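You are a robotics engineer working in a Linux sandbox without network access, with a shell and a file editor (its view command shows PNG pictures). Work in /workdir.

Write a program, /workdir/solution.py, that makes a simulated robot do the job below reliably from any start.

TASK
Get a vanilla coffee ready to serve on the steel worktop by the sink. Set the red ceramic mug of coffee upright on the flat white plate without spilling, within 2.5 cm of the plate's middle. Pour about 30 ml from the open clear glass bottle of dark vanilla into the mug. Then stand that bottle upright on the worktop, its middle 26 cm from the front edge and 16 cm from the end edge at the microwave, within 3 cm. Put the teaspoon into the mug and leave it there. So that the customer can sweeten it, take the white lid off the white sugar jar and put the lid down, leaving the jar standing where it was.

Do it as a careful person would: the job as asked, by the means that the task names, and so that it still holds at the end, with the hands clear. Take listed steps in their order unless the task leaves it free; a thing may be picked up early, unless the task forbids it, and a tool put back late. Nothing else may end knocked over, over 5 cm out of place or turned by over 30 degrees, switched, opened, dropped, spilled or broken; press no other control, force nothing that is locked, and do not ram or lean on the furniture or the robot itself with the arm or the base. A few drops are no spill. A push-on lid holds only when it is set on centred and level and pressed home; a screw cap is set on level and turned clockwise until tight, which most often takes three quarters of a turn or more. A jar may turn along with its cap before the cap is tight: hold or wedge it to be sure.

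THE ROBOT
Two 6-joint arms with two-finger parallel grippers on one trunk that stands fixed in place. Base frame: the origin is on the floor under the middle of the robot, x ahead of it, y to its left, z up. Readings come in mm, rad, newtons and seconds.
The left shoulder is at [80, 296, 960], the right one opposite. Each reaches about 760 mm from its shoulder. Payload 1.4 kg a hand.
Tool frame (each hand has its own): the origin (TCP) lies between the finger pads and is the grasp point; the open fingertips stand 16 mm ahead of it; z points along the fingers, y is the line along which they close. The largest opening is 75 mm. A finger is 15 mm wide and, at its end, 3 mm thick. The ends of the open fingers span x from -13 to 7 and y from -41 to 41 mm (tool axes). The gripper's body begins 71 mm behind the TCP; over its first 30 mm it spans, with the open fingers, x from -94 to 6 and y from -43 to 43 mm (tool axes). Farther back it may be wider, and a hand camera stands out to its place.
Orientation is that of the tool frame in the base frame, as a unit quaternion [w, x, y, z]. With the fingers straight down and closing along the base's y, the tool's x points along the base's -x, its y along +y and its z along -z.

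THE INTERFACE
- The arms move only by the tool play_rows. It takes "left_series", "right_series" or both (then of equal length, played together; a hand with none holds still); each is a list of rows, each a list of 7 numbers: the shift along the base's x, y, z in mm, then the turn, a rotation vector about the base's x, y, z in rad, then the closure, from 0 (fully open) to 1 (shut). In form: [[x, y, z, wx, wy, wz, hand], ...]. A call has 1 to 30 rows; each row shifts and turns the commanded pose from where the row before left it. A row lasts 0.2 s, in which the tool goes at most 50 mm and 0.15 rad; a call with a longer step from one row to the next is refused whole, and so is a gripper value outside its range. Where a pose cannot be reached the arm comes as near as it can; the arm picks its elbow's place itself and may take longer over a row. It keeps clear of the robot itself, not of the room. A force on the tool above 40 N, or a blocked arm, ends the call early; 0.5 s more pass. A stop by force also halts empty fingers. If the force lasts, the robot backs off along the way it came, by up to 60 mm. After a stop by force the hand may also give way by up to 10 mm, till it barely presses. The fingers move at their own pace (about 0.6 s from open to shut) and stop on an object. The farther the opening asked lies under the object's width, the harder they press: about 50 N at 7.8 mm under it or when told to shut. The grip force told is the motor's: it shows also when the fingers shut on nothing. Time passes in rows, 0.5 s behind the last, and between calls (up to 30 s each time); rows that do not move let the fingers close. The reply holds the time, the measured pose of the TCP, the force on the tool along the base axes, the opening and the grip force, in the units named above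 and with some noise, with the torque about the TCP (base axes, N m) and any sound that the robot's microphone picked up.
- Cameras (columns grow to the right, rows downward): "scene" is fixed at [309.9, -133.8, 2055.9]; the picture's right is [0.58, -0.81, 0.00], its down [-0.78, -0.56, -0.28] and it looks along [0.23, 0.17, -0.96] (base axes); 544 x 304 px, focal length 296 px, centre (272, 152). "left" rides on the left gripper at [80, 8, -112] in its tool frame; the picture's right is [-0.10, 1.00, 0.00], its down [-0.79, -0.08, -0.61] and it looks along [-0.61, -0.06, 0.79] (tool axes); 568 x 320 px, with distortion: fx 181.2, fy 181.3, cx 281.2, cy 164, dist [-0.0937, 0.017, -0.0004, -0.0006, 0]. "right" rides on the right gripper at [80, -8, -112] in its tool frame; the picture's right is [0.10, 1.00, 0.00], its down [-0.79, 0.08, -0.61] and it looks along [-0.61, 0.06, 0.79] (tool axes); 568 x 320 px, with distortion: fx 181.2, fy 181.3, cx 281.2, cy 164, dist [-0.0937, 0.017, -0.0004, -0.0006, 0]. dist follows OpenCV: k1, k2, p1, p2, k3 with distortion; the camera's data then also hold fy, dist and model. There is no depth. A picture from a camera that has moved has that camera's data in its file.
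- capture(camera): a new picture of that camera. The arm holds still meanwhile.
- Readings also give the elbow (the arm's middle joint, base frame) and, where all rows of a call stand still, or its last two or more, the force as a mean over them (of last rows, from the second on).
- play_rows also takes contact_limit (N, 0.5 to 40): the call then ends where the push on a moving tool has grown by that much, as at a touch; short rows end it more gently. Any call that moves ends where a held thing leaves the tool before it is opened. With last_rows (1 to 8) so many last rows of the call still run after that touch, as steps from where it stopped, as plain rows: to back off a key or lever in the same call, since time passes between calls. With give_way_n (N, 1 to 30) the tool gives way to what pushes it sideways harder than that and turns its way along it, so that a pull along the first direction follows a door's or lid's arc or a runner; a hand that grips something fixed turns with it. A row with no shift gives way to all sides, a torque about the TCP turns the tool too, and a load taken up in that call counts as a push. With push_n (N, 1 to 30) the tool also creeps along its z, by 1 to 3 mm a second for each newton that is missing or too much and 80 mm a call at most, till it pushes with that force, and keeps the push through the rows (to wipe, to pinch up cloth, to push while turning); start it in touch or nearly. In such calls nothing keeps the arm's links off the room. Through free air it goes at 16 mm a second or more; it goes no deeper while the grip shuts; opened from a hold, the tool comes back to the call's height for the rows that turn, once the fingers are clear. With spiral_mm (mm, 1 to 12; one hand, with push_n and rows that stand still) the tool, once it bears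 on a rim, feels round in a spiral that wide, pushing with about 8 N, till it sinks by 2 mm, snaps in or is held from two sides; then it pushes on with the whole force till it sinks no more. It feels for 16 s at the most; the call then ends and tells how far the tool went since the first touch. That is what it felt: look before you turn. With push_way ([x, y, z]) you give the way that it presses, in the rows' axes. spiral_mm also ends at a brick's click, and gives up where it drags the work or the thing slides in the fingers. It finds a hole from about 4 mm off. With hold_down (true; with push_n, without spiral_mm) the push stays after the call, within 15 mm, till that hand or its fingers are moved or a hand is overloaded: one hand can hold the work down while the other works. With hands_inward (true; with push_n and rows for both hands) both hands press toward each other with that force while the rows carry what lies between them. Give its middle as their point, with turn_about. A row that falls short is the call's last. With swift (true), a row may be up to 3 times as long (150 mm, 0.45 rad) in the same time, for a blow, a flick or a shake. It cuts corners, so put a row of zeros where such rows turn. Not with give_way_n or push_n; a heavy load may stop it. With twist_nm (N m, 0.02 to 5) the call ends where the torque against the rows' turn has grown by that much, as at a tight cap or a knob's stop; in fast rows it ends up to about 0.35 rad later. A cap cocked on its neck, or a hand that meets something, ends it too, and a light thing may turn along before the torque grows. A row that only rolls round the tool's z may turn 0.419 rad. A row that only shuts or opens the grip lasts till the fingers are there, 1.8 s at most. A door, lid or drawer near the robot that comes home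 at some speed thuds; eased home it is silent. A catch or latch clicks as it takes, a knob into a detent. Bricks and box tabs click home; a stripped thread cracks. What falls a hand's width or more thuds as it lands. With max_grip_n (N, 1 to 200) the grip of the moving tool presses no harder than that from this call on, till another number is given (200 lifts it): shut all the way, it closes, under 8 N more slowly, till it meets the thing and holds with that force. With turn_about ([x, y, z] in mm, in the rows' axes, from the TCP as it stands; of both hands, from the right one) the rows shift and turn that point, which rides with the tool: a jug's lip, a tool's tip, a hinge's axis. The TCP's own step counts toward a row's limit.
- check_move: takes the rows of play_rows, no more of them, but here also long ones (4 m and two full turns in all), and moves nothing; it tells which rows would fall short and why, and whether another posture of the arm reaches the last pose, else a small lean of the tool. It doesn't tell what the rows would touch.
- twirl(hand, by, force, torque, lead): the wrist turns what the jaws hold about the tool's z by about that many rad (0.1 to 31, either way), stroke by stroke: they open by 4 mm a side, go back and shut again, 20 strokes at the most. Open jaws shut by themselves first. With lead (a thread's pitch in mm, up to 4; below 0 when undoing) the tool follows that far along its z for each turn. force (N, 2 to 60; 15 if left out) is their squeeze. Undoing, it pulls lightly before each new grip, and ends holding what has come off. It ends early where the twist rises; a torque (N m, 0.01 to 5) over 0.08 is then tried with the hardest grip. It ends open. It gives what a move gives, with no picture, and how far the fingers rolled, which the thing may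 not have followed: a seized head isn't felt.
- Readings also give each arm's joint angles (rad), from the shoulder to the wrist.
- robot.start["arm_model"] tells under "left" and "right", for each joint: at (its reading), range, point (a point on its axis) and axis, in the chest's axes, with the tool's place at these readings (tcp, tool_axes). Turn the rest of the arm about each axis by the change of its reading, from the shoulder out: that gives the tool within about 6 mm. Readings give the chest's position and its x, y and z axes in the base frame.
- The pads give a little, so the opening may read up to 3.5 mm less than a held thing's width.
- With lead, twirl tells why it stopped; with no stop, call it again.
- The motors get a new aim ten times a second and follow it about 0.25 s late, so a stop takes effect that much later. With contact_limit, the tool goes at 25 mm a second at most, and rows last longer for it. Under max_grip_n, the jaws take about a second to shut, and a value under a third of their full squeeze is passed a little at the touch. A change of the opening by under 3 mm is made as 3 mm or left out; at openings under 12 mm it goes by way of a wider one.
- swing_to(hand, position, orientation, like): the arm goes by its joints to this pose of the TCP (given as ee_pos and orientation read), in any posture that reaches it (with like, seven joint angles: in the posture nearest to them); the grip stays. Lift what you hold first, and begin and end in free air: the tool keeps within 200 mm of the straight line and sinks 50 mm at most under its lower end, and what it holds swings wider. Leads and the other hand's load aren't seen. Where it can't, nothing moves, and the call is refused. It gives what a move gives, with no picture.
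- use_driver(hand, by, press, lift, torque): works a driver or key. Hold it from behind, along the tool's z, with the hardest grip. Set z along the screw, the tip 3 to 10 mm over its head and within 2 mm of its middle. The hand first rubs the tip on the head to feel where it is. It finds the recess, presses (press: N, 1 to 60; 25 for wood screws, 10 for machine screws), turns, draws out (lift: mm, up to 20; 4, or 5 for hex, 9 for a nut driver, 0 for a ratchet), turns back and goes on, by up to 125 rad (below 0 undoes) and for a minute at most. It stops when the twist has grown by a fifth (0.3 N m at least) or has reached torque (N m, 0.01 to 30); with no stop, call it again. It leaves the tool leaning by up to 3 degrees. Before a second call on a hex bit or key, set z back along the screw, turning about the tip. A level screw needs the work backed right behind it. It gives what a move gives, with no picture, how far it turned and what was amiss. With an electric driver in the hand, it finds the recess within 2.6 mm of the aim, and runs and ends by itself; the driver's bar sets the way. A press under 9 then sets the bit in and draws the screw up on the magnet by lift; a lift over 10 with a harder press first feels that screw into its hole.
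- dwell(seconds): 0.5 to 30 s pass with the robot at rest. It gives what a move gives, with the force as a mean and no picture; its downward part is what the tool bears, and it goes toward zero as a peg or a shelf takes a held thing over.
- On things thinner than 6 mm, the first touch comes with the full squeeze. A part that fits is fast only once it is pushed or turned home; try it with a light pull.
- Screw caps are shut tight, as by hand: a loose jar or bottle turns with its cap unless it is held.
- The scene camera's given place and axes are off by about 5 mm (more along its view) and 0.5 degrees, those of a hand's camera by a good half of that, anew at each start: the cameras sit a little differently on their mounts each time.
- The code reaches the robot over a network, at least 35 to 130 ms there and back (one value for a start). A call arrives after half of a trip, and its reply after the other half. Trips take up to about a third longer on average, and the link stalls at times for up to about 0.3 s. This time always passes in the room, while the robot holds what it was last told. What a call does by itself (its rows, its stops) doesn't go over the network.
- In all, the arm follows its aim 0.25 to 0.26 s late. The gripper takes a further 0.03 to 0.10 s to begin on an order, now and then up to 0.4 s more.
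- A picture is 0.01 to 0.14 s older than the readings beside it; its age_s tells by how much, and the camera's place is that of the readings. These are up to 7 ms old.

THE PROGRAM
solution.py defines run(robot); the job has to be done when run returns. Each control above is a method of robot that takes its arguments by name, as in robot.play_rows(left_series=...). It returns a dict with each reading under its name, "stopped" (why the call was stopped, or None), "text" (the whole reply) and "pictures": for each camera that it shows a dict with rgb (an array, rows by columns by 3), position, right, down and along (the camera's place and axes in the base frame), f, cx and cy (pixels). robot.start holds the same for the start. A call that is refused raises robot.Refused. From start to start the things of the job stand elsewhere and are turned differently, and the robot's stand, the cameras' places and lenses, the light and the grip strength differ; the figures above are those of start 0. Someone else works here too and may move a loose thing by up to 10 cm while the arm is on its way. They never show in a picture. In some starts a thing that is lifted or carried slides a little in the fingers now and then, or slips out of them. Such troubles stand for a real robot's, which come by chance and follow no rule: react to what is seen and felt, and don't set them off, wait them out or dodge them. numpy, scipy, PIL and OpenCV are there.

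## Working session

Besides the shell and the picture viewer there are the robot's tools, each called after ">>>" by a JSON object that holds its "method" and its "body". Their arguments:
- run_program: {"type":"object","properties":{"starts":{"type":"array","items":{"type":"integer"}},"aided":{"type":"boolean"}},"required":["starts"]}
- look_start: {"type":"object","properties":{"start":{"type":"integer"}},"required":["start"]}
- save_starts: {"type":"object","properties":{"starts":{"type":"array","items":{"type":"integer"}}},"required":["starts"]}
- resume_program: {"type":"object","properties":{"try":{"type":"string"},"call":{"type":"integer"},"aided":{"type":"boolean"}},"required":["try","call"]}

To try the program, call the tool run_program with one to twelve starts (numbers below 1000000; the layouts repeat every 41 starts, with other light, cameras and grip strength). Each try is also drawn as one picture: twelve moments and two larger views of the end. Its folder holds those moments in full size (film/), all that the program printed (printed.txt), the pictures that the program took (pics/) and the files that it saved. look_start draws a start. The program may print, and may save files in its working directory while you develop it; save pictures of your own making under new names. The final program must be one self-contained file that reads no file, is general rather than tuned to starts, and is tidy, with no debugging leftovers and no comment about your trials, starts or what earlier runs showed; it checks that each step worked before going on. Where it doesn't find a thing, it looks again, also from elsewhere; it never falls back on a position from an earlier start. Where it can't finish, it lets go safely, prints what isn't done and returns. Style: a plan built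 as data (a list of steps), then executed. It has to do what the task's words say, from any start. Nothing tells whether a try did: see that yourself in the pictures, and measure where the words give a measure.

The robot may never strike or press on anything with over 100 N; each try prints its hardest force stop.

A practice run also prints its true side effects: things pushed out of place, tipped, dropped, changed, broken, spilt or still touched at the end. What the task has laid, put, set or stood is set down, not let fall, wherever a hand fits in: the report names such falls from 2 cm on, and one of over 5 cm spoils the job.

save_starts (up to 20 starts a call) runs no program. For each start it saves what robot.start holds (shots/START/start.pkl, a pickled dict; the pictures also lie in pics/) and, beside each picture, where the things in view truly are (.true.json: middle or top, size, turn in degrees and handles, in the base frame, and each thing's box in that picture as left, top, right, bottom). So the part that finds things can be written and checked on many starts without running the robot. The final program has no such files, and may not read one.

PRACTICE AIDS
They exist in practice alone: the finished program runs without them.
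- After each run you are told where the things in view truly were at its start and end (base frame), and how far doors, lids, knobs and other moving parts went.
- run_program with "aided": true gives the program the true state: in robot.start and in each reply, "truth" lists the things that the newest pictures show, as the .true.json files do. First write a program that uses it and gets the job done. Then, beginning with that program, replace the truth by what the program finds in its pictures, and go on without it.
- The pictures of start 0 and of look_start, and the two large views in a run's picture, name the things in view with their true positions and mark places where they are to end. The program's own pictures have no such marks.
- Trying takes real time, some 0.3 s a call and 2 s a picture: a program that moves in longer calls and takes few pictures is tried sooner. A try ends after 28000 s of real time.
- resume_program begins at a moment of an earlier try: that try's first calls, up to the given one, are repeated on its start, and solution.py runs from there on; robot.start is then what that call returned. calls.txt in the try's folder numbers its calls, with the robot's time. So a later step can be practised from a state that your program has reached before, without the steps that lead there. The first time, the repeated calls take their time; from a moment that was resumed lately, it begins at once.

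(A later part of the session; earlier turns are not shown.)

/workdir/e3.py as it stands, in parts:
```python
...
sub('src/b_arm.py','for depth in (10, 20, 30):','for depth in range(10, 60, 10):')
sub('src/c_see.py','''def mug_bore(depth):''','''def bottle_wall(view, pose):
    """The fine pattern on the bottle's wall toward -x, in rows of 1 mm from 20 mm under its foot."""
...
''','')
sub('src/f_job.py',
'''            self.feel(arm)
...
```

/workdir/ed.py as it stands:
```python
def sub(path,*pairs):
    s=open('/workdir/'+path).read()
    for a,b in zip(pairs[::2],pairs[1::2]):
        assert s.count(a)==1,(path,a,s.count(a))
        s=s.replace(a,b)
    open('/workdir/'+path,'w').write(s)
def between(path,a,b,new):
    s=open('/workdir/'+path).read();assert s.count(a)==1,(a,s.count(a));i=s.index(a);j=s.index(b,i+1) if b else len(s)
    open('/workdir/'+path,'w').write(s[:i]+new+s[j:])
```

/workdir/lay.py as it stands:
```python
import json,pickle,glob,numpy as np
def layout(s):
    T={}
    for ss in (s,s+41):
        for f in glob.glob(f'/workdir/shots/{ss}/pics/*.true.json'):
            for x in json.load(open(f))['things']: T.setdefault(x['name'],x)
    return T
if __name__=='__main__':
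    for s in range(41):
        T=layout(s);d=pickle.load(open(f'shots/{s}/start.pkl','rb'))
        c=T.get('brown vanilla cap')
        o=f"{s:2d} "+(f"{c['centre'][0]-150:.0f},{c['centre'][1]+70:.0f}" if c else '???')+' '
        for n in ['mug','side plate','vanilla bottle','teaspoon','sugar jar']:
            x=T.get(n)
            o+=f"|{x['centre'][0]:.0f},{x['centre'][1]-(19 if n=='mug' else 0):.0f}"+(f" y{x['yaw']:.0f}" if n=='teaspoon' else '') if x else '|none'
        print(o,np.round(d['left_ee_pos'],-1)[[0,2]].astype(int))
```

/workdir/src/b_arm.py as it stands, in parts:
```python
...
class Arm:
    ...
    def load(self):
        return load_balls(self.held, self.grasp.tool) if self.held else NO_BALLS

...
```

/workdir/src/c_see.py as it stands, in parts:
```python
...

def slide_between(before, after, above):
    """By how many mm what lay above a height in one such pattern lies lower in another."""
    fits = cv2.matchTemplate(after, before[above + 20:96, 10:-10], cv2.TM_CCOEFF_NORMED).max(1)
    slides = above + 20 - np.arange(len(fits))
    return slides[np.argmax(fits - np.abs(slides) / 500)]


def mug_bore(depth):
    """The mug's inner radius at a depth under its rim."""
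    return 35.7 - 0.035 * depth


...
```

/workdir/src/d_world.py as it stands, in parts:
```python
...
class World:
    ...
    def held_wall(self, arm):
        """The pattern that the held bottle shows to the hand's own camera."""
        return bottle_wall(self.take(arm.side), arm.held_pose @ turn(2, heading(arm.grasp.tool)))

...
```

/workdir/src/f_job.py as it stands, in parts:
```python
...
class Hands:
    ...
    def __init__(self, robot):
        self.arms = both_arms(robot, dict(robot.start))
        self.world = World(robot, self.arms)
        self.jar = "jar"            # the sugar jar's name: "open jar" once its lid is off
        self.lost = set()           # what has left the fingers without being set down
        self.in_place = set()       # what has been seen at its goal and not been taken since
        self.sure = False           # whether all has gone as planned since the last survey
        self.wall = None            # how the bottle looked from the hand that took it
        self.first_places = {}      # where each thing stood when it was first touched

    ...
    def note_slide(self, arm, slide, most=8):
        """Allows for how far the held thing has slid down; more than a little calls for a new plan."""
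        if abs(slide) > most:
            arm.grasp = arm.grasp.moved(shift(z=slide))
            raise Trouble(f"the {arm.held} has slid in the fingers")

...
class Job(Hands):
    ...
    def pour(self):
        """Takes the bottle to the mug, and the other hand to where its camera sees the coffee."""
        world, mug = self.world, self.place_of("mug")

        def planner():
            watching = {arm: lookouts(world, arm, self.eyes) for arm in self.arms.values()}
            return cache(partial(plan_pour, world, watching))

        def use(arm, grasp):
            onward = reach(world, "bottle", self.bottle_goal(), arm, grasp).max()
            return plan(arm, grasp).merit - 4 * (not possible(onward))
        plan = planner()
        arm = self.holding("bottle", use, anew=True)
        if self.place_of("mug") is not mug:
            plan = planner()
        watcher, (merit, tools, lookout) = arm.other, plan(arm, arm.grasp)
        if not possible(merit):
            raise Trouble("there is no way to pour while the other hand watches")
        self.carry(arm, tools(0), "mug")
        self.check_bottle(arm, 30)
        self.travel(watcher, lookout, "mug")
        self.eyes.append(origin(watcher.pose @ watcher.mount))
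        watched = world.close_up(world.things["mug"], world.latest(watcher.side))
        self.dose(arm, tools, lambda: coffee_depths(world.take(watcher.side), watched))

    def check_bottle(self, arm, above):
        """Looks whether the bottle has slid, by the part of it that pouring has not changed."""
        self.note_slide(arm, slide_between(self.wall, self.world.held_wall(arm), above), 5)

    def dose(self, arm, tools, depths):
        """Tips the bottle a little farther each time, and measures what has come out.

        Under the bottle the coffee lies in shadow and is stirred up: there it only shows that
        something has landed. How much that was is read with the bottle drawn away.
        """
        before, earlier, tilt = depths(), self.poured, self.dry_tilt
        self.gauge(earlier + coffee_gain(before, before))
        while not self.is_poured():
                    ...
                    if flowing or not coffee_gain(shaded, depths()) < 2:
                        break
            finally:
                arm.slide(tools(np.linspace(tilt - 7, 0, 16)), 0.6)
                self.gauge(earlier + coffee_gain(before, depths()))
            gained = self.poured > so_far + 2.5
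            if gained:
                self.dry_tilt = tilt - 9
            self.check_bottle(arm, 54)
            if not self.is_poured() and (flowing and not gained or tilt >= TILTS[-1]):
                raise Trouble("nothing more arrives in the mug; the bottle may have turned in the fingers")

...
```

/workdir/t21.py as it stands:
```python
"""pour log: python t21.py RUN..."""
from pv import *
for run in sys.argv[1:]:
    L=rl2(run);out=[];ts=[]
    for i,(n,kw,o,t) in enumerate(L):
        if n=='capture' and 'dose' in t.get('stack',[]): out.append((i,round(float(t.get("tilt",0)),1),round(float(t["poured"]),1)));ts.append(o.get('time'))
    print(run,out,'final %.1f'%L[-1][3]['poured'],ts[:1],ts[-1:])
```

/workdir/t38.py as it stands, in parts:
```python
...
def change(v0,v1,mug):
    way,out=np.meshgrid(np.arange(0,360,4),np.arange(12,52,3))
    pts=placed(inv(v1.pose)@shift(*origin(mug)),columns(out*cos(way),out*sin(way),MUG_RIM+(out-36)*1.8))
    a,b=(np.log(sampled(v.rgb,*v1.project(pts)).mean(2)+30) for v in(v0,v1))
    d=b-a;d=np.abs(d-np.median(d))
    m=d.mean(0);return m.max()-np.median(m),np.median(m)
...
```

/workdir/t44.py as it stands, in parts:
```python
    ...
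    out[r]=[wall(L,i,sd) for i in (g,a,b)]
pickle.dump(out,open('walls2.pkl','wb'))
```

```bash
cd /workdir && cat t44.py t42.py; cat > t47.py <<'E'
from dv import *
import pickle
W=pickle.load(open('walls2.pkl','rb'))
ims=[]
for r,(g,a,b) in W.items():
    if r[-3:] not in ('416','231','427','t49','218','245'): continue
    im=np.clip(128+300*np.hstack([g,a,b,0*g[:,:4]-1]),0,255).astype(np.uint8)[::-1];im=cv2.resize(im,None,fx=2.5,fy=2.5);cv2.putText(im,r[-3:],(2,12),0,.45,255);ims.append(im)
cv2.imwrite('v/a.png',np.vstack([np.hstack(ims[i:i+3]) for i in range(0,len(ims),3)]))
E
python t47.py
```

```text
"""slide measures on the held bottle: python t44.py RUN..."""
from t42 import *
import pickle
def wall(L,i,sd):
    w,v=state(L,i);a=w.arms[sd];return bottle_wall(v,a.held_pose@turn(2,heading(a.grasp.tool)))
out={}
for r in sys.argv[1:]:
    L=rl2(r);p=pair(L)
    if not p: continue
    sd,a,b,d0,d1=p
    g=max(i for i in range(a) if L[i][0]=='capture' and L[i][3]['stack'][-4:-2]==['pick','held_wall'] or 'held_wall' in L[i][3].get('stack',[]) and 'pick' in L[i][3]['stack'])
    out[r]=[wall(L,i,sd) for i in (g,a,b)]
pickle.dump(out,open('walls2.pkl','wb'))
"""held bottle before/after the pour: python t42.py RUN..."""
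from pv import *
def pair(L):
    d=[i for i,e in enumerate(L) if 'dose' in e[3].get('stack',[])]
    if not d: return None
    sd=next(L[i][3]['side'] for i in d if L[i][0]=='play_rows')
    end=next(i for i in range(d[0],len(L)) if 'dose' not in L[i][3].get('stack',[]))
    own=[i for i,e in enumerate(L) if e[0]=='capture' and e[1]['camera']==sd]
    return sd,max(i for i in own if i<d[0]),min(i for i in own if i>=end),d[0],end
if __name__=='__main__':
    ims=[]
    for r in sys.argv[1:]:
        L=rl2(r);p=pair(L)
        if not p: continue
        sd,a,b,d0,d1=p
        mv=[i for i in range(d0,d1) if L[i][0]=='play_rows'];g=L[mv[0]][3]['grasp']
        top=max(mv,key=lambda i:-(tool_pose(sd,L[i][3]['target'])@inv(g))[2,2]);T=tool_pose(sd,L[top][3]['target'])
        print(r,sd,'h%.0f p%.0f'%(g[2,3],np.degrees(np.arcsin(-g[2,2]))),'y-up %.2f'%T[2,1],'force %.0f'%L[mv[0]][2][sd+'_finger_force'],'op %.1f %.1f'%(L[mv[0]][2][sd+'_opening'],L[mv[-1]][2][sd+'_opening']),'dur %.0f'%(L[mv[-1]][2]['time']-L[mv[0]][2]['time']))
        row=[]
        for i in (a,b):
            im=overlay(L,i,1)[70:300,210:360].copy();im=np.clip(255*(im/255.)**.6,0,255).astype(np.uint8);cv2.putText(im,r[-3:],(2,12),0,.45,(0,255,255));row.append(im)
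        ims.append(np.hstack(row))
    while len(ims)%6: ims.append(0*ims[0])
    cv2.imwrite('v/a.png',np.vstack([np.hstack(ims[i:i+6]) for i in range(0,len(ims),6)]))
```

View /workdir/v/a.png

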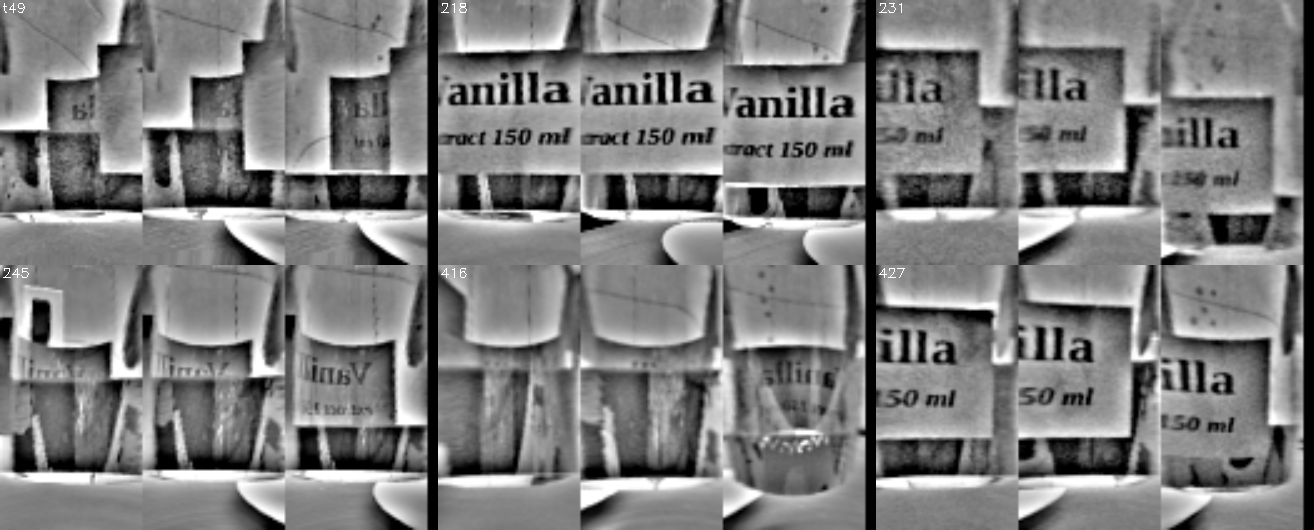

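```bash
cd /workdir && cat > e1.py <<'E'
from ed import *
between('src/c_see.py','def slide_between','def mug_bore','''def slide_between(before, after, low, high, most):
    """By how many mm what lay between two heights in one such pattern lies lower in another."""
    fits = cv2.matchTemplate(after, before[low + 20:high + 20, 10:-10], cv2.TM_CCOEFF_NORMED).max(1)
    slides = low + 20 - np.arange(len(fits))
    return slides[np.argmax(fits - np.abs(slides) / 500 - (np.abs(slides) > most))]


''')
sub('src/f_job.py','''        self.check_bottle(arm, 30)
''','''        grasped, self.wall = self.wall, world.held_wall(arm)
        self.note_slide(arm, slide_between(grasped, self.wall, 30, 76, 50), 5)
''','''            self.check_bottle(arm, 54)
''','''            self.check_bottle(arm)
''')
between('src/f_job.py','    def check_bottle','    def dose','''    def check_bottle(self, arm):
        """Looks whether the bottle has slid, by its foot and its shoulder, which pouring leaves as they are."""
        wall = self.world.held_wall(arm)
        slide = max(slide_between(self.wall, wall, *band, 25) for band in ((-4, 16), (54, 80)))
        self.note_slide(arm, slide, 4)

''')
sub('src/f_job.py','''"""Looks whether the bottle has slid, by its foot and its shoulder, which pouring leaves as they are."""''','''"""Looks whether the bottle has slid, by the parts of it that pouring does not change."""''',
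'# how the bottle looked from the hand that took it','# how the held bottle last looked from its hand')
E
python e1.py && bash build.sh && cat > t46.py <<'E'
from dv import *
import pickle
W=pickle.load(open('walls2.pkl','rb'))
print([(r[-3:],slide_between(g,a,30,76,50),max(slide_between(a,b,*band,25) for band in ((-4,16),(54,80)))) for r,(g,a,b) in W.items()])
E
python t46.py | sed 's/np.int64//g'; cat off.py; cat offall.sh; nproc
```

```text
[('t12', (3), (0)), ('t19', (0), (0)), ('t23', (-1), (1)), ('rt3', (0), (0)), ('t45', (-2), (2)), ('t49', (-1), (1)), ('t70', (0), (0)), ('t78', (0), (0)), ('212', (1), (-1)), ('216', (0), (0)), ('218', (0), (6)), ('219', (0), (0)), ('220', (0), (9)), ('221', (1), (0)), ('225', (-1), (0)), ('226', (-1), (1)), ('227', (-1), (0)), ('229', (-1), (1)), ('231', (-1), (20)), ('233', (1), (0)), ('237', (0), (0)), ('240', (0), (1)), ('241', (0), (1)), ('244', (-1), (2)), ('245', (-1), (0)), ('410', (0), (-1)), ('411', (0), (0)), ('412', (-1), (0)), ('413', (0), (1)), ('415', (-1), (8)), ('416', (0), (5)), ('419', (1), (-1)), ('420', (0), (0)), ('427', (-1), (14)), ('431', (-1), (0)), ('440', (-1), (0))]
"""offline planner test with a kinematic fake"""
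from dv import *
import dv,pickle,io,contextlib
class Fake:
    class Refused(Exception): pass
    def __init__(s,lay):
        s.start=pickle.load(open(f'shots/{lay}/start.pkl','rb'));s.n=0;s.rows=0;s.notes=[]
    def play_rows(s,**kw):
        (k,rows),=kw.items();side=k.split('_')[0];a=s.job.arms[side];rows=np.array(rows);s.n+=1;s.rows+=len(rows)
        assert len(rows)<=30 and norm(rows[:,:3],axis=1).max()<=50 and norm(rows[:,3:6],axis=1).max()<=.15,(len(rows),norm(rows[:,:3],axis=1).max(),norm(rows[:,3:6],axis=1).max())
        q=sys._getframe(1).f_locals['commands'][-1]-a.lead-a.give(a.target)
        f=sys._getframe(1);st=[]
        while f: st.append(f.f_code.co_name);L=f.f_locals if f.f_code.co_name=='touch_down' else None;f=f.f_back;q=a.read if L and 'depth' in L else q
        if 'open_jar' in st and 'bear' in st and a.pull>8: q=a.read+[0,-3,0,0,0,0]
        sg=SIDES[side];ang=np.radians([-sg*q[0],q[1],0,q[2],q[3],90+sg*q[4],-sg*q[5]])
        op=a.gap if a.gap>0 else (np.mean(a.grasp.width) if a.grasp else 0)
        return {side+'_joint angles':ang,side+'_opening':op,'stopped':None,'text':''}
def sim(lay,seed=0,jit=8):
    rng=np.random.default_rng(seed*100+lay);T=layout(lay);r=Fake(lay);j=Job(r);r.job=j;w=j.world
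    c=np.array(T['brown vanilla cap']['centre'][:2])+[-150,70];w.corner=c
    for n in('plate','mug','jar','bottle','spoon','cap'):
        t=T[NAMES[n]];w.put(n,shift(*(truepos(t,n)+rng.uniform(-jit,jit,2)*(n!='cap')*(seed>0)),TOP)@turn(2,t['yaw'] if n in('mug','spoon') else 0),True)
    w.put('soap',shift(*(c+[550,-600]),TOP),True);w.put('bowl',shift(*(c+[500,-380]),TOP),True)
    tag=''
    if seed>=100:
        for _ in range(int(seed//100)):
            n=rng.choice(['plate','mug','jar','bottle','spoon']);t=w.things[n]
            for k in range(500):
                an=rng.uniform(0,360);p=shift(*(rng.uniform(50,100)*np.array([cos(an),sin(an)])))@t.pose
                own=placed(p,np.vstack([t.shape.posts(),HANDLE_POSTS]) if n=='mug' else t.shape.posts())
                oth=np.vstack([placed(x.pose,x.shape.posts()) for x in w.things.values() if x is not t]+([placed(w.things['mug'].pose,HANDLE_POSTS)] if n!='mug' else [])+([[(*(c+BOTTLE_GOAL),0,25)]] if n!='bottle' else []))
                if ball_gaps(own*(1,1,0,1),oth*(1,1,0,1))>15 and w.on_worktop(own[:,0],own[:,1],own[:,3]).all() and min(norm(origin(p)[:2]-(80,s*296)) for s in(-1,1))<(680 if n=='plate' else 750):
                    t.pose=p;tag+=f'[{n}{origin(p)[:2].round()}]';break
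    for a in j.arms.values():
        a.offsets=rng.normal(size=6)*[.6,.7,.9,2,2.5,3]*(seed>0);a.follow(mirrored(a.side,HOME))
    def look(*a):
        for t in w.things.values(): t.seen=True
        return False
    w.held_wall=lambda a:0;dv.slide_between=lambda *a:0;w.look=look;w.regauge=lambda a:None;w.latest=lambda c:None;w.take=lambda c:None;w.close_up=lambda t,v:t.pose
    d=[50.]
    def cd(v,m): d[0]-=2;return np.full(20,d[0])
    dv.coffee_depths=cd
    out=[];pk=j.close_on
    def close_on(name,ch):
        if ch.arm: out.append(f"{name[:3]}{ch.arm.side[0].upper()}{np.degrees(np.arcsin(-ch.grasp.tool[2,2])):.0f}:{ch.merit:.0f}")
        return pk(name,ch)
    j.close_on=close_on
    t=time.time()
    try:
        for st in PLAN[1:]:
            if not st.is_done(j): st.do(j);j.review()
            assert st.is_done(j),st.words
    except Trouble as e: out.append('FAIL '+st.words[:12]+': '+str(e))
    return j,f"{lay:2d} "+tag+' '.join(out)+f" | {r.n} {r.rows} {time.time()-t:.0f}s"
def main():
    seed=int(sys.argv[1])
    for lay in map(int,sys.argv[2:]): print(sim(lay,seed)[1],flush=True)
def top(w,extra=(),side=False,size=1.0):
    """top view (x up, y left) of things and ball sets"""
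    im=np.full((int(700*size),int(1000*size),3),255,np.uint8)
    def P(x,y): return (int((550-y)*size),int((850-x)*size))
    for p in posts_of(w,None): cv2.circle(im,P(p[0],p[1]),int(p[3]*size),(0,0,0),2 if p[2]>TOP+50 else 1)
    cv2.line(im,P(w.corner[0],w.corner[1]),P(w.corner[0],-500),(0,0,0));cv2.line(im,P(w.corner[0],w.corner[1]),P(900,w.corner[1]),(0,0,0))
    for B,c in extra:
        for b in B.reshape(-1,4): cv2.circle(im,P(b[0],b[1]),int(b[3]*size),c,1)
    return im
def staged(lay,seed=0,upto='mug'):
    rng=np.random.default_rng(seed*100+lay);T=layout(lay);r=Fake(lay);j=Job(r);r.job=j;w=j.world
    c=np.array(T['brown vanilla cap']['centre'][:2])+[-150,70];w.corner=c
    for n in('plate','mug','jar','bottle','spoon','cap'):
        t=T[NAMES[n]];w.put(n,shift(*truepos(t,n),TOP)@turn(2,t['yaw'] if n in('mug','spoon') else 0),True)
    w.put('soap',shift(*(c+[550,-600]),TOP),True);w.put('bowl',shift(*(c+[500,-380]),TOP),True)
    for a in j.arms.values(): a.follow(mirrored(a.side,HOME))
    if upto: w.put('mug',shift(*origin(w.things['plate'].pose)[:2],TOP+9)@turn(2,120),True)
    return j,w,*j.arms.values()
def why(sp,poses):
    q,room=solve_joints(sp.arm.side,poses,sp.arm.offsets)
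    if room.min()<.3:
        i=room.argmin();d=np.minimum(q[i]-LOWEST,HIGHEST-q[i]);return f'j{d.argmin()+1}' if d.min()<.3 else 'far%.0f'%-room.min()
    B=arm_balls(sp.arm.side,q,sp.opening,sp.load).reshape(-1,4);P=B.T[:3];g={}
    for n,b in zip('sink tap beyond trolley micro wall stand mast'.split(),sp.boxes[1:]): g[n]=(box_gap(P,b)-B[:,3]).min()
    for p in sp.posts: g['p%d'%(p[2]-TOP)]=min(g.get('p%d'%(p[2]-TOP),1e3),(post_gap(P,p)-B[:,3]).min())
    g['arm']=ball_gaps(B,sp.others);k=min(g,key=g.get);return f'{k}:{g[k]:.0f}'
if __name__=='__main__': main()
export OMP_NUM_THREADS=1 OPENBLAS_NUM_THREADS=1
python off.py $1 $(seq 0 20) > /tmp/o1.txt 2>&1 &
python off.py $1 $(seq 21 40) > /tmp/o2.txt 2>&1; wait; cat /tmp/o1.txt /tmp/o2.txt
2
```

```bash
cd /workdir && awk 'length>110{print FILENAME": "FNR}' src/[a-y]_*.py; (nohup bash offall.sh 3 > /tmp/offall3.txt 2>&1 &)
```

```text
(no output)
```

>>> {"method": "run_program", "body": {"starts": [416,422,427,231,415,220]}}

```text
start 416: the program ran to its end; ended at 379 s after 216 calls; force stops 0; side effects: none; picture: runs/025_start416/film.png
truly, at the start (base frame, mm): mug middle [679.0, -395.0, 957.0], turned 90.0 degrees; side plate middle [580.0, -212.0, 920.0], turned 90.0 degrees; vanilla bottle middle [749.0, 91.0, 987.0], turned 138.0 degrees; left back counter worktop top [662.0, -178.0, 910.0], turned -90.0 degrees; teaspoon middle [402.0, -156.0, 917.0], turned 146.0 degrees; sugar jar middle [435.0, 44.0, 978.0], turned -62.0 degrees; brown vanilla cap middle [500.0, 130.0, 918.0], turned 90.0 degrees; white sugar lid middle [435.0, 44.0, 1044.0], turned -62.0 degrees; microwave door middle [558.0, 576.0, 992.0], turned to 0.0 degrees (shut 0.0, open 100.0); back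 counter cupboard door middle [401.0, -122.0, 515.0], turned to 0.0 degrees (shut 0.0, open 94.0)
truly, at the end (base frame, mm): mug middle [583.0, -203.0, 964.0], turned 113.0 degrees; side plate middle [580.0, -212.0, 920.0], turned 90.0 degrees; vanilla bottle middle [617.0, 49.0, 987.0], turned 118.0 degrees; left back counter worktop top [662.0, -178.0, 910.0], turned -90.0 degrees; teaspoon middle [605.0, -210.0, 985.0], turned -165.0 degrees; sugar jar middle [433.0, 45.0, 978.0], turned -63.0 degrees; microwave power dial middle [530.0, 346.0, 1045.0], turned to 180.0 degrees (shut 0.0, open 180.0); microwave timer dial middle [530.0, 346.0, 948.0], turned to 0.0 degrees (shut 0.0, open 300.0); white sugar lid middle [446.0, -104.0, 925.0], turned -4.0 degrees; brown vanilla cap middle [500.0, 130.0, 918.0], turned 90.0 degrees; microwave door middle [558.0, 576.0, 992.0], turned to 0.0 degrees (shut 0.0, open 100.0)
truly, parts that move: microwave door turns from 0 (shut) to 100 (open) degrees: 0 at the start, 0 to 0 on the way, 0 at the end; back counter cupboard door turns from 0 (shut) to 94 (open) degrees: 0 at the start, 0 to 0 on the way, 0 at the end; microwave power dial turns from 0 (shut) to 180 (open) degrees: 180 at the start, 180 to 180 on the way, 180 at the end; microwave timer dial turns from 0 (shut) to 300 (open) degrees: 0 at the start, 0 to 0 on the way, 0 at the end; washing-up liquid pump slides from 0 (shut) to 14 (open) mm: -0 at the start, -0 to -0 on the way, -0 at the end
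All is done.
calls 217 real 1142 cpu 56

start 422: the program ran to its end; ended at 418 s after 243 calls; force stops 0; side effects: none; picture: runs/025_start422/film.png
truly, at the start (base frame, mm): mug middle [666.0, -299.0, 957.0], turned 90.0 degrees; side plate middle [580.0, -89.0, 920.0], turned 90.0 degrees; vanilla bottle middle [601.0, 145.0, 987.0], turned -30.0 degrees; left back counter worktop top [662.0, 23.0, 910.0], turned -90.0 degrees; teaspoon middle [441.0, -272.0, 917.0], turned -134.0 degrees; sugar jar middle [505.0, 203.0, 978.0], turned -70.0 degrees; brown vanilla cap middle [500.0, 330.0, 918.0], turned 90.0 degrees; white sugar lid middle [505.0, 203.0, 1044.0], turned -70.0 degrees; microwave timer dial middle [530.0, 547.0, 948.0], turned to 0.0 degrees (shut 0.0, open 300.0); microwave power dial middle [530.0, 547.0, 1045.0], turned to 180.0 degrees (shut 0.0, open 180.0); back counter cupboard door middle [401.0, 78.0, 515.0], turned to 0.0 degrees (shut 0.0, open 94.0)
truly, at the end (base frame, mm): mug middle [578.0, -78.0, 964.0], turned 122.0 degrees; side plate middle [580.0, -89.0, 920.0], turned 90.0 degrees; vanilla bottle middle [609.0, 236.0, 987.0], turned -16.0 degrees; left back counter worktop top [662.0, 23.0, 910.0], turned -90.0 degrees; teaspoon middle [602.0, -88.0, 984.0], turned -158.0 degrees; sugar jar middle [504.0, 207.0, 978.0], turned -73.0 degrees; brown vanilla cap middle [500.0, 330.0, 918.0], turned 90.0 degrees; microwave power dial middle [530.0, 547.0, 1045.0], turned to 180.0 degrees (shut 0.0, open 180.0); microwave timer dial middle [530.0, 547.0, 948.0], turned to 0.0 degrees (shut 0.0, open 300.0)
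truly, parts that move: microwave timer dial turns from 0 (shut) to 300 (open) degrees: 0 at the start, 0 to 0 on the way, 0 at the end; microwave power dial turns from 0 (shut) to 180 (open) degrees: 180 at the start, 180 to 180 on the way, 180 at the end; back counter cupboard door turns from 0 (shut) to 94 (open) degrees: 0 at the start, 0 to 0 on the way, 0 at the end; washing-up liquid pump slides from 0 (shut) to 14 (open) mm: -0 at the start, -0 to -0 on the way, -0 at the end; tap spout turns from 0 (shut) to 60 (open) degrees: 0 at the start, 0 to 0 on the way, 0 at the end
All is done.
calls 244 real 1346 cpu 59

start 427: the program ran to its end; ended at 464 s after 280 calls; force stops 0; side effects: none; picture: runs/025_start427/film.png
truly, at the start (base frame, mm): mug middle [691.0, -415.0, 957.0], turned 90.0 degrees; side plate middle [597.0, -229.0, 920.0], turned -172.0 degrees; vanilla bottle middle [657.0, 64.0, 987.0], turned -114.0 degrees; left back counter worktop top [662.0, -77.0, 910.0], turned -90.0 degrees; teaspoon middle [435.0, -330.0, 917.0], turned 107.0 degrees; sugar jar middle [403.0, -115.0, 978.0], turned -159.0 degrees; brown vanilla cap middle [500.0, 230.0, 918.0], turned 90.0 degrees; white sugar lid middle [403.0, -115.0, 1044.0], turned -159.0 degrees; microwave timer dial middle [530.0, 446.0, 948.0], turned to 0.0 degrees (shut 0.0, open 300.0); back counter cupboard door middle [401.0, -22.0, 515.0], turned to 0.0 degrees (shut 0.0, open 94.0)
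truly, at the end (base frame, mm): mug middle [604.0, -217.0, 964.0], turned 113.0 degrees; side plate middle [597.0, -229.0, 920.0], turned -172.0 degrees; vanilla bottle middle [607.0, 136.0, 987.0], turned -98.0 degrees; left back counter worktop top [662.0, -77.0, 910.0], turned -90.0 degrees; teaspoon middle [627.0, -229.0, 984.0], turned 178.0 degrees; sugar jar middle [404.0, -118.0, 978.0], turned -161.0 degrees; microwave power dial middle [530.0, 446.0, 1045.0], turned to 180.0 degrees (shut 0.0, open 180.0); brown vanilla cap middle [500.0, 230.0, 918.0], turned 90.0 degrees; microwave timer dial middle [530.0, 446.0, 948.0], turned to 0.0 degrees (shut 0.0, open 300.0); white sugar lid middle [460.0, 61.0, 925.0], turned 162.0 degrees
truly, parts that move: microwave timer dial turns from 0 (shut) to 300 (open) degrees: 0 at the start, 0 to 0 on the way, 0 at the end; back counter cupboard door turns from 0 (shut) to 94 (open) degrees: 0 at the start, 0 to 0 on the way, 0 at the end; microwave power dial turns from 0 (shut) to 180 (open) degrees: 180 at the start, 180 to 180 on the way, 180 at the end; washing-up liquid pump slides from 0 (shut) to 14 (open) mm: -0 at the start, -0 to -0 on the way, -0 at the end; tap spout turns from 0 (shut) to 60 (open) degrees: 0 at the start, 0 to 0 on the way, 0 at the end; microwave door turns from 0 (shut) to 100 (open) degrees: 0 at the start, 0 to 0 on the way, 0 at the end
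Trouble (put the teaspoon into the mug): the right arm was stopped: stopped in row 12 (right hand): the held thing left the tool; the commanded pose is now the measured one
Trouble (put the teaspoon into the mug): the fingers have missed the spoon
All is done.
calls 281 real 1432 cpu 82

start 231: the program ran to its end; ended at 343 s after 202 calls; force stops 0; side effects: none; picture: runs/025_start231/film.png
truly, at the start (base frame, mm): mug middle [600.0, -300.0, 957.0], turned 90.0 degrees; side plate middle [545.0, -55.0, 920.0], turned 177.0 degrees; vanilla bottle middle [541.0, 99.0, 987.0], turned -137.0 degrees; left back counter worktop top [612.0, -27.0, 910.0], turned -90.0 degrees; teaspoon middle [362.0, -230.0, 917.0], turned -168.0 degrees; sugar jar middle [379.0, 154.0, 978.0], turned 41.0 degrees; white sugar lid middle [379.0, 154.0, 1044.0], turned 41.0 degrees; brown vanilla cap middle [450.0, 280.0, 918.0], turned 90.0 degrees; microwave power dial middle [480.0, 497.0, 1045.0], turned to 180.0 degrees (shut 0.0, open 180.0); microwave timer dial middle [480.0, 497.0, 948.0], turned to 0.0 degrees (shut 0.0, open 300.0)
truly, at the end (base frame, mm): mug middle [532.0, -53.0, 964.0], turned 135.0 degrees; side plate middle [545.0, -55.0, 920.0], turned 177.0 degrees; vanilla bottle middle [570.0, 192.0, 987.0], turned -105.0 degrees; left back counter worktop top [612.0, -27.0, 910.0], turned -90.0 degrees; teaspoon middle [555.0, -56.0, 983.0], turned -154.0 degrees; sugar jar middle [378.0, 153.0, 978.0], turned 40.0 degrees; microwave power dial middle [480.0, 497.0, 1045.0], turned to 180.0 degrees (shut 0.0, open 180.0); brown vanilla cap middle [450.0, 280.0, 918.0], turned 90.0 degrees; microwave timer dial middle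 [480.0, 497.0, 948.0], turned to 0.0 degrees (shut 0.0, open 300.0); white sugar lid middle [398.0, 21.0, 925.0], turned 123.0 degrees
truly, parts that move: microwave power dial turns from 0 (shut) to 180 (open) degrees: 180 at the start, 180 to 180 on the way, 180 at the end; microwave timer dial turns from 0 (shut) to 300 (open) degrees: 0 at the start, 0 to 0 on the way, 0 at the end; washing-up liquid pump slides from 0 (shut) to 14 (open) mm: -0 at the start, -0 to -0 on the way, -0 at the end
All is done.
calls 203 real 1095 cpu 56

start 415: the program ran to its end; ended at 397 s after 231 calls; force stops 0; side effects: none; picture: runs/025_start415/film.png
truly, at the start (base frame, mm): mug middle [519.0, -273.0, 957.0], turned 90.0 degrees; side plate middle [630.0, -32.0, 920.0], turned -100.0 degrees; vanilla bottle middle [603.0, 126.0, 987.0], turned 13.0 degrees; left back counter worktop top [662.0, 23.0, 910.0], turned -90.0 degrees; teaspoon middle [426.0, -104.0, 917.0], turned -136.0 degrees; sugar jar middle [498.0, 173.0, 978.0], turned -175.0 degrees; brown vanilla cap middle [500.0, 330.0, 918.0], turned 90.0 degrees; white sugar lid middle [498.0, 173.0, 1044.0], turned -175.0 degrees; microwave timer dial middle [530.0, 547.0, 948.0], turned to 0.0 degrees (shut 0.0, open 300.0); back counter cupboard door middle [401.0, 78.0, 515.0], turned to 0.0 degrees (shut 0.0, open 94.0)
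truly, at the end (base frame, mm): mug middle [642.0, -27.0, 964.0], turned 44.0 degrees; side plate middle [630.0, -32.0, 920.0], turned -100.0 degrees; vanilla bottle middle [601.0, 227.0, 987.0], turned -22.0 degrees; left back counter worktop top [662.0, 23.0, 910.0], turned -90.0 degrees; teaspoon middle [647.0, -34.0, 985.0], turned -151.0 degrees; sugar jar middle [506.0, 172.0, 978.0], turned 179.0 degrees; white sugar lid middle [441.0, 266.0, 925.0], turned -54.0 degrees; brown vanilla cap middle [500.0, 330.0, 918.0], turned 90.0 degrees; microwave power dial middle [530.0, 547.0, 1045.0], turned to 180.0 degrees (shut 0.0, open 180.0)
truly, parts that move: microwave timer dial turns from 0 (shut) to 300 (open) degrees: 0 at the start, 0 to 0 on the way, 0 at the end; back counter cupboard door turns from 0 (shut) to 94 (open) degrees: 0 at the start, 0 to 0 on the way, 0 at the end; microwave power dial turns from 0 (shut) to 180 (open) degrees: 180 at the start, 180 to 180 on the way, 180 at the end; washing-up liquid pump slides from 0 (shut) to 14 (open) mm: -0 at the start, -0 to -0 on the way, -0 at the end
All is done.
calls 232 real 1256 cpu 62

start 220: the program ran to its end; ended at 723 s after 428 calls; force stops 0; side effects: none; picture: runs/025_start220/film.png
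truly, at the start (base frame, mm): mug middle [609.0, -273.0, 957.0], turned 90.0 degrees; side plate middle [589.0, -16.0, 920.0], turned -99.0 degrees; vanilla bottle middle [709.0, 278.0, 987.0], turned -72.0 degrees; left back counter worktop top [662.0, 23.0, 910.0], turned -90.0 degrees; teaspoon middle [437.0, 24.0, 917.0], turned 93.0 degrees; sugar jar middle [435.0, 246.0, 978.0], turned -41.0 degrees; brown vanilla cap middle [500.0, 330.0, 918.0], turned 90.0 degrees; white sugar lid middle [435.0, 246.0, 1044.0], turned -41.0 degrees; microwave timer dial middle [530.0, 547.0, 948.0], turned to 0.0 degrees (shut 0.0, open 300.0)
truly, at the end (base frame, mm): mug middle [588.0, -6.0, 964.0], turned 125.0 degrees; side plate middle [589.0, -16.0, 920.0], turned -99.0 degrees; vanilla bottle middle [611.0, 233.0, 987.0], turned -15.0 degrees; left back counter worktop top [662.0, 23.0, 910.0], turned -90.0 degrees; teaspoon middle [611.0, -36.0, 986.0], turned 149.0 degrees; sugar jar middle [438.0, 241.0, 978.0], turned -42.0 degrees; brown vanilla cap middle [500.0, 330.0, 918.0], turned 90.0 degrees; microwave power dial middle [530.0, 547.0, 1045.0], turned to 180.0 degrees (shut 0.0, open 180.0); white sugar lid middle [452.0, 65.0, 925.0], turned -8.0 degrees; microwave timer dial middle [530.0, 547.0, 948.0], turned to 0.0 degrees (shut 0.0, open 300.0)
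truly, parts that move: microwave timer dial turns from 0 (shut) to 300 (open) degrees: 0 at the start, 0 to 0 on the way, 0 at the end; microwave power dial turns from 0 (shut) to 180 (open) degrees: 180 at the start, 180 to 180 on the way, 180 at the end; washing-up liquid pump slides from 0 (shut) to 14 (open) mm: -0 at the start, -0 to -0 on the way, -0 at the end; tap spout turns from 0 (shut) to 60 (open) degrees: 0 at the start, 0 to 0 on the way, 0 at the end; back counter cupboard door turns from 0 (shut) to 94 (open) degrees: 0 at the start, 0 to 0 on the way, 0 at the end
Trouble (pour 30 ml of vanilla into the mug): the bottle has slid in the fingers
Trouble (pour 30 ml of vanilla into the mug): the bottle has slid in the fingers
Trouble (pour 30 ml of vanilla into the mug): the bottle has slid in the fingers
Trouble (put the teaspoon into the mug): something has been moved
All is done.
calls 429 real 2282 cpu 157
```

```bash
cd /workdir; cat /tmp/offall3.txt | awk '{print}' | cut -c1-130 | grep -c FAIL; grep FAIL /tmp/offall3.txt; python t21.py 025_start220 025_start416 025_start422 025_start427 025_start231 025_start415 | cut -c1-250; cat t35.py
```

```text
1
30 mugR35:23 FAIL pour 30 ml o: no hand can take the bottle | 18 130 33s
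025_start220 [(74, 0.0, 0.0), (76, 79.0, 0.0), (79, 82.0, 0.0), (82, 85.0, 0.0), (85, 88.0, 0.0), (88, 91.0, 0.0), (91, 94.0, 0.0), (93, 94.0, 0.0), (94, 94.0, 2.5), (96, 94.0, 2.5), (99, 97.0, 2.5), (101, 97.0, 2.5), (102, 97.0, 9.7), (180, 0.0, 9.7
025_start416 [(96, 0.0, 0.0), (98, 79.0, 0.0), (101, 82.0, 0.0), (104, 85.0, 0.0), (107, 88.0, 0.0), (109, 88.0, 0.0), (110, 88.0, 1.8), (112, 88.0, 1.8), (115, 91.0, 1.8), (117, 91.0, 1.8), (118, 91.0, 5.4), (123, 93.2, 5.4), (124, 93.2, 15.2), (129
025_start422 [(74, 0.0, 0.0), (76, 79.0, 0.0), (79, 82.0, 0.0), (82, 85.0, 0.0), (85, 88.0, 0.0), (87, 88.0, 0.0), (88, 88.0, 0.4), (90, 88.0, 0.4), (93, 91.0, 0.4), (96, 91.0, 0.4), (97, 91.0, 2.0), (100, 91.0, 2.0), (103, 94.0, 2.0), (106, 94.0, 2.
025_start427 [(76, 0.0, 0.0), (78, 79.0, 0.0), (81, 82.0, 0.0), (84, 85.0, 0.0), (87, 88.0, 0.0), (90, 91.0, 0.0), (92, 91.0, 0.0), (93, 91.0, 3.6), (98, 93.2, 3.6), (99, 93.2, 14.4), (104, 95.5, 14.4), (105, 95.5, 28.2)] final 28.2 [None] [None]
025_start231 [(77, 0.0, 0.0), (79, 79.0, 0.0), (82, 82.0, 0.0), (85, 85.0, 0.0), (88, 88.0, 0.0), (91, 91.0, 0.0), (94, 91.0, 0.0), (95, 91.0, 6.1), (102, 93.2, 6.1), (103, 93.2, 18.7), (110, 94.7, 18.7), (111, 94.7, 29.2)] final 29.2 [None] [None]
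025_start415 [(72, 0.0, 0.0), (74, 79.0, 0.0), (77, 82.0, 0.0), (80, 85.0, 0.0), (83, 88.0, 0.0), (86, 91.0, 0.0), (89, 94.0, 0.0), (91, 94.0, 0.0), (92, 94.0, 4.6), (97, 96.2, 4.6), (98, 96.2, 16.4), (103, 98.2, 16.4), (104, 98.2, 27.2)] final 27.2 
"""bottle crops, rectified, all hand views: python t35.py RUN maxdist"""
from pv import *
def crops(L,maxd,most=6):
    c={0:[],1:[]}
    for i,(n,kw,o,t) in enumerate(L):
        if n=='capture' and kw['camera']!='scene':
            th=t.get('things',{})
            if 'bottle' not in th:
                if i<16: th=L[16][3]['things']
                else: continue
            p=np.array(o['pictures'][kw['camera']]['position']);b=origin(th['bottle'][0]);d=norm(p-b-[0,0,30])
            if d<maxd: c[int(t['poured']>10)].append((d+(p[2]-TOP),i))
    rows=[]
    for k in (0,1):
        ims=[]
        for d,i in sorted(c[k]):
            if i<16: L[i][3].update({q:L[16][3][q] for q in('things','errors','corner')})
            w,v=state(L,i);th=w.things['bottle'];st=w.sight(th,v)
            if st is None: continue
            P=shift(*st)@th.pose;eye=origin(inv(P)@v.pose);a=bearing(*eye[:2])
            u,h=np.meshgrid(np.arange(-32,32,.33),np.arange(90,-8,-.33));f=np.sqrt(np.maximum(23.5**2-u**2,0))
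            pts=placed(inv(v.pose)@P@turn(2,a),columns(f,u,h))
            im=sampled(v.rgb,*v.project(pts));im=np.clip(255*(im/np.percentile(im,99))**.7,0,255).astype(np.uint8).copy()
            for z in range(0,90,10): cv2.line(im,(0,int((90-z)/.33)),(14,int((90-z)/.33)),(0,255,0))
            cv2.putText(im,'%d %s el%.0f'%(i,'after %.0f'%L[-1][3]['poured'] if k else '',bearing(norm(eye[:2]),eye[2]-20)),(2,12),0,.45,(255,255,0));ims.append(im)
            if len(ims)==most: break
        ims+=[np.zeros((297,194,3),np.uint8)]*(most-len(ims))
        rows.append(np.hstack(ims))
    return np.hstack(rows)
if __name__=='__main__':
    cv2.imwrite('v/a.png',np.vstack([crops(rl2(r),float(sys.argv[1]),int(sys.argv[2])) for r in sys.argv[3:]])[...,::-1])
```

View /workdir/runs/025_start220/film.png

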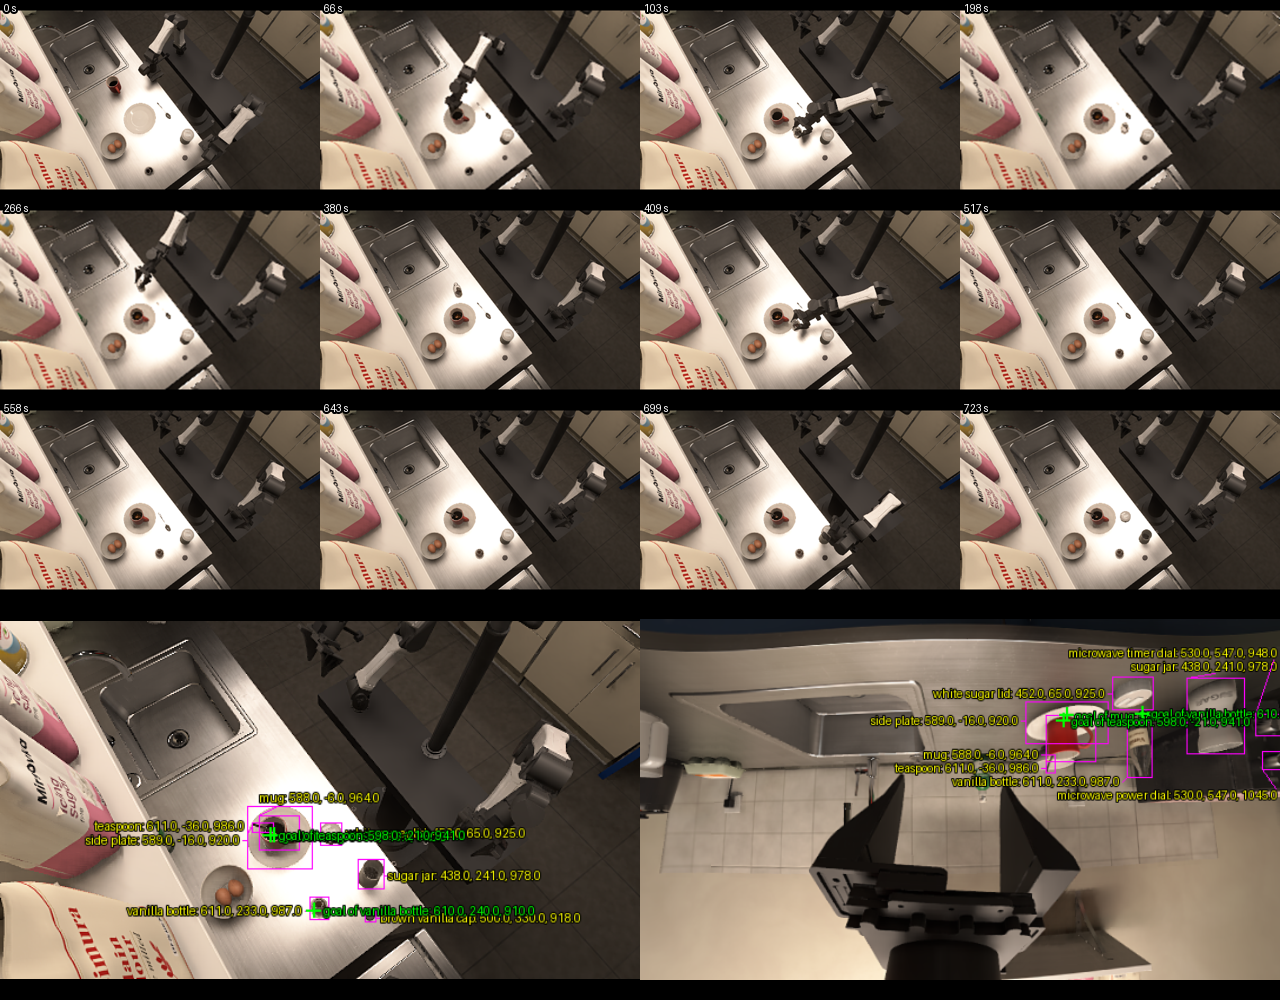

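```bash
cd /workdir && python t21.py 025_start220 | sed 's/), (/ | /g' | cut -c1-900; for r in 416 422 415; do python t21.py 025_start$r | grep -o 'final.*'; done; python t35.py 330 3 025_start220 025_start416 025_start422
```

```text
025_start220 [(74, 0.0, 0.0 | 76, 79.0, 0.0 | 79, 82.0, 0.0 | 82, 85.0, 0.0 | 85, 88.0, 0.0 | 88, 91.0, 0.0 | 91, 94.0, 0.0 | 93, 94.0, 0.0 | 94, 94.0, 2.5 | 96, 94.0, 2.5 | 99, 97.0, 2.5 | 101, 97.0, 2.5 | 102, 97.0, 9.7 | 180, 0.0, 9.7 | 182, 88.0, 9.7 | 185, 91.0, 9.7 | 188, 94.0, 9.7 | 190, 94.0, 9.7 | 191, 94.0, 17.2 | 196, 95.8, 17.2 | 197, 95.8, 21.2 | 236, 0.0, 21.2 | 238, 86.8, 21.2 | 241, 87.8, 21.2 | 244, 88.8, 21.2 | 247, 89.8, 21.2 | 250, 90.8, 21.2 | 253, 91.8, 21.2 | 256, 92.8, 21.2 | 259, 93.8, 21.2 | 261, 93.8, 21.2 | 262, 93.8, 23.7 | 264, 93.8, 23.7 | 267, 94.8, 23.7 | 269, 94.8, 23.7 | 270, 94.8, 26.6)] final 26.6 [None] [None]
final 27.2 [None] [None]
final 28.3 [None] [None]
final 27.2 [None] [None]
```

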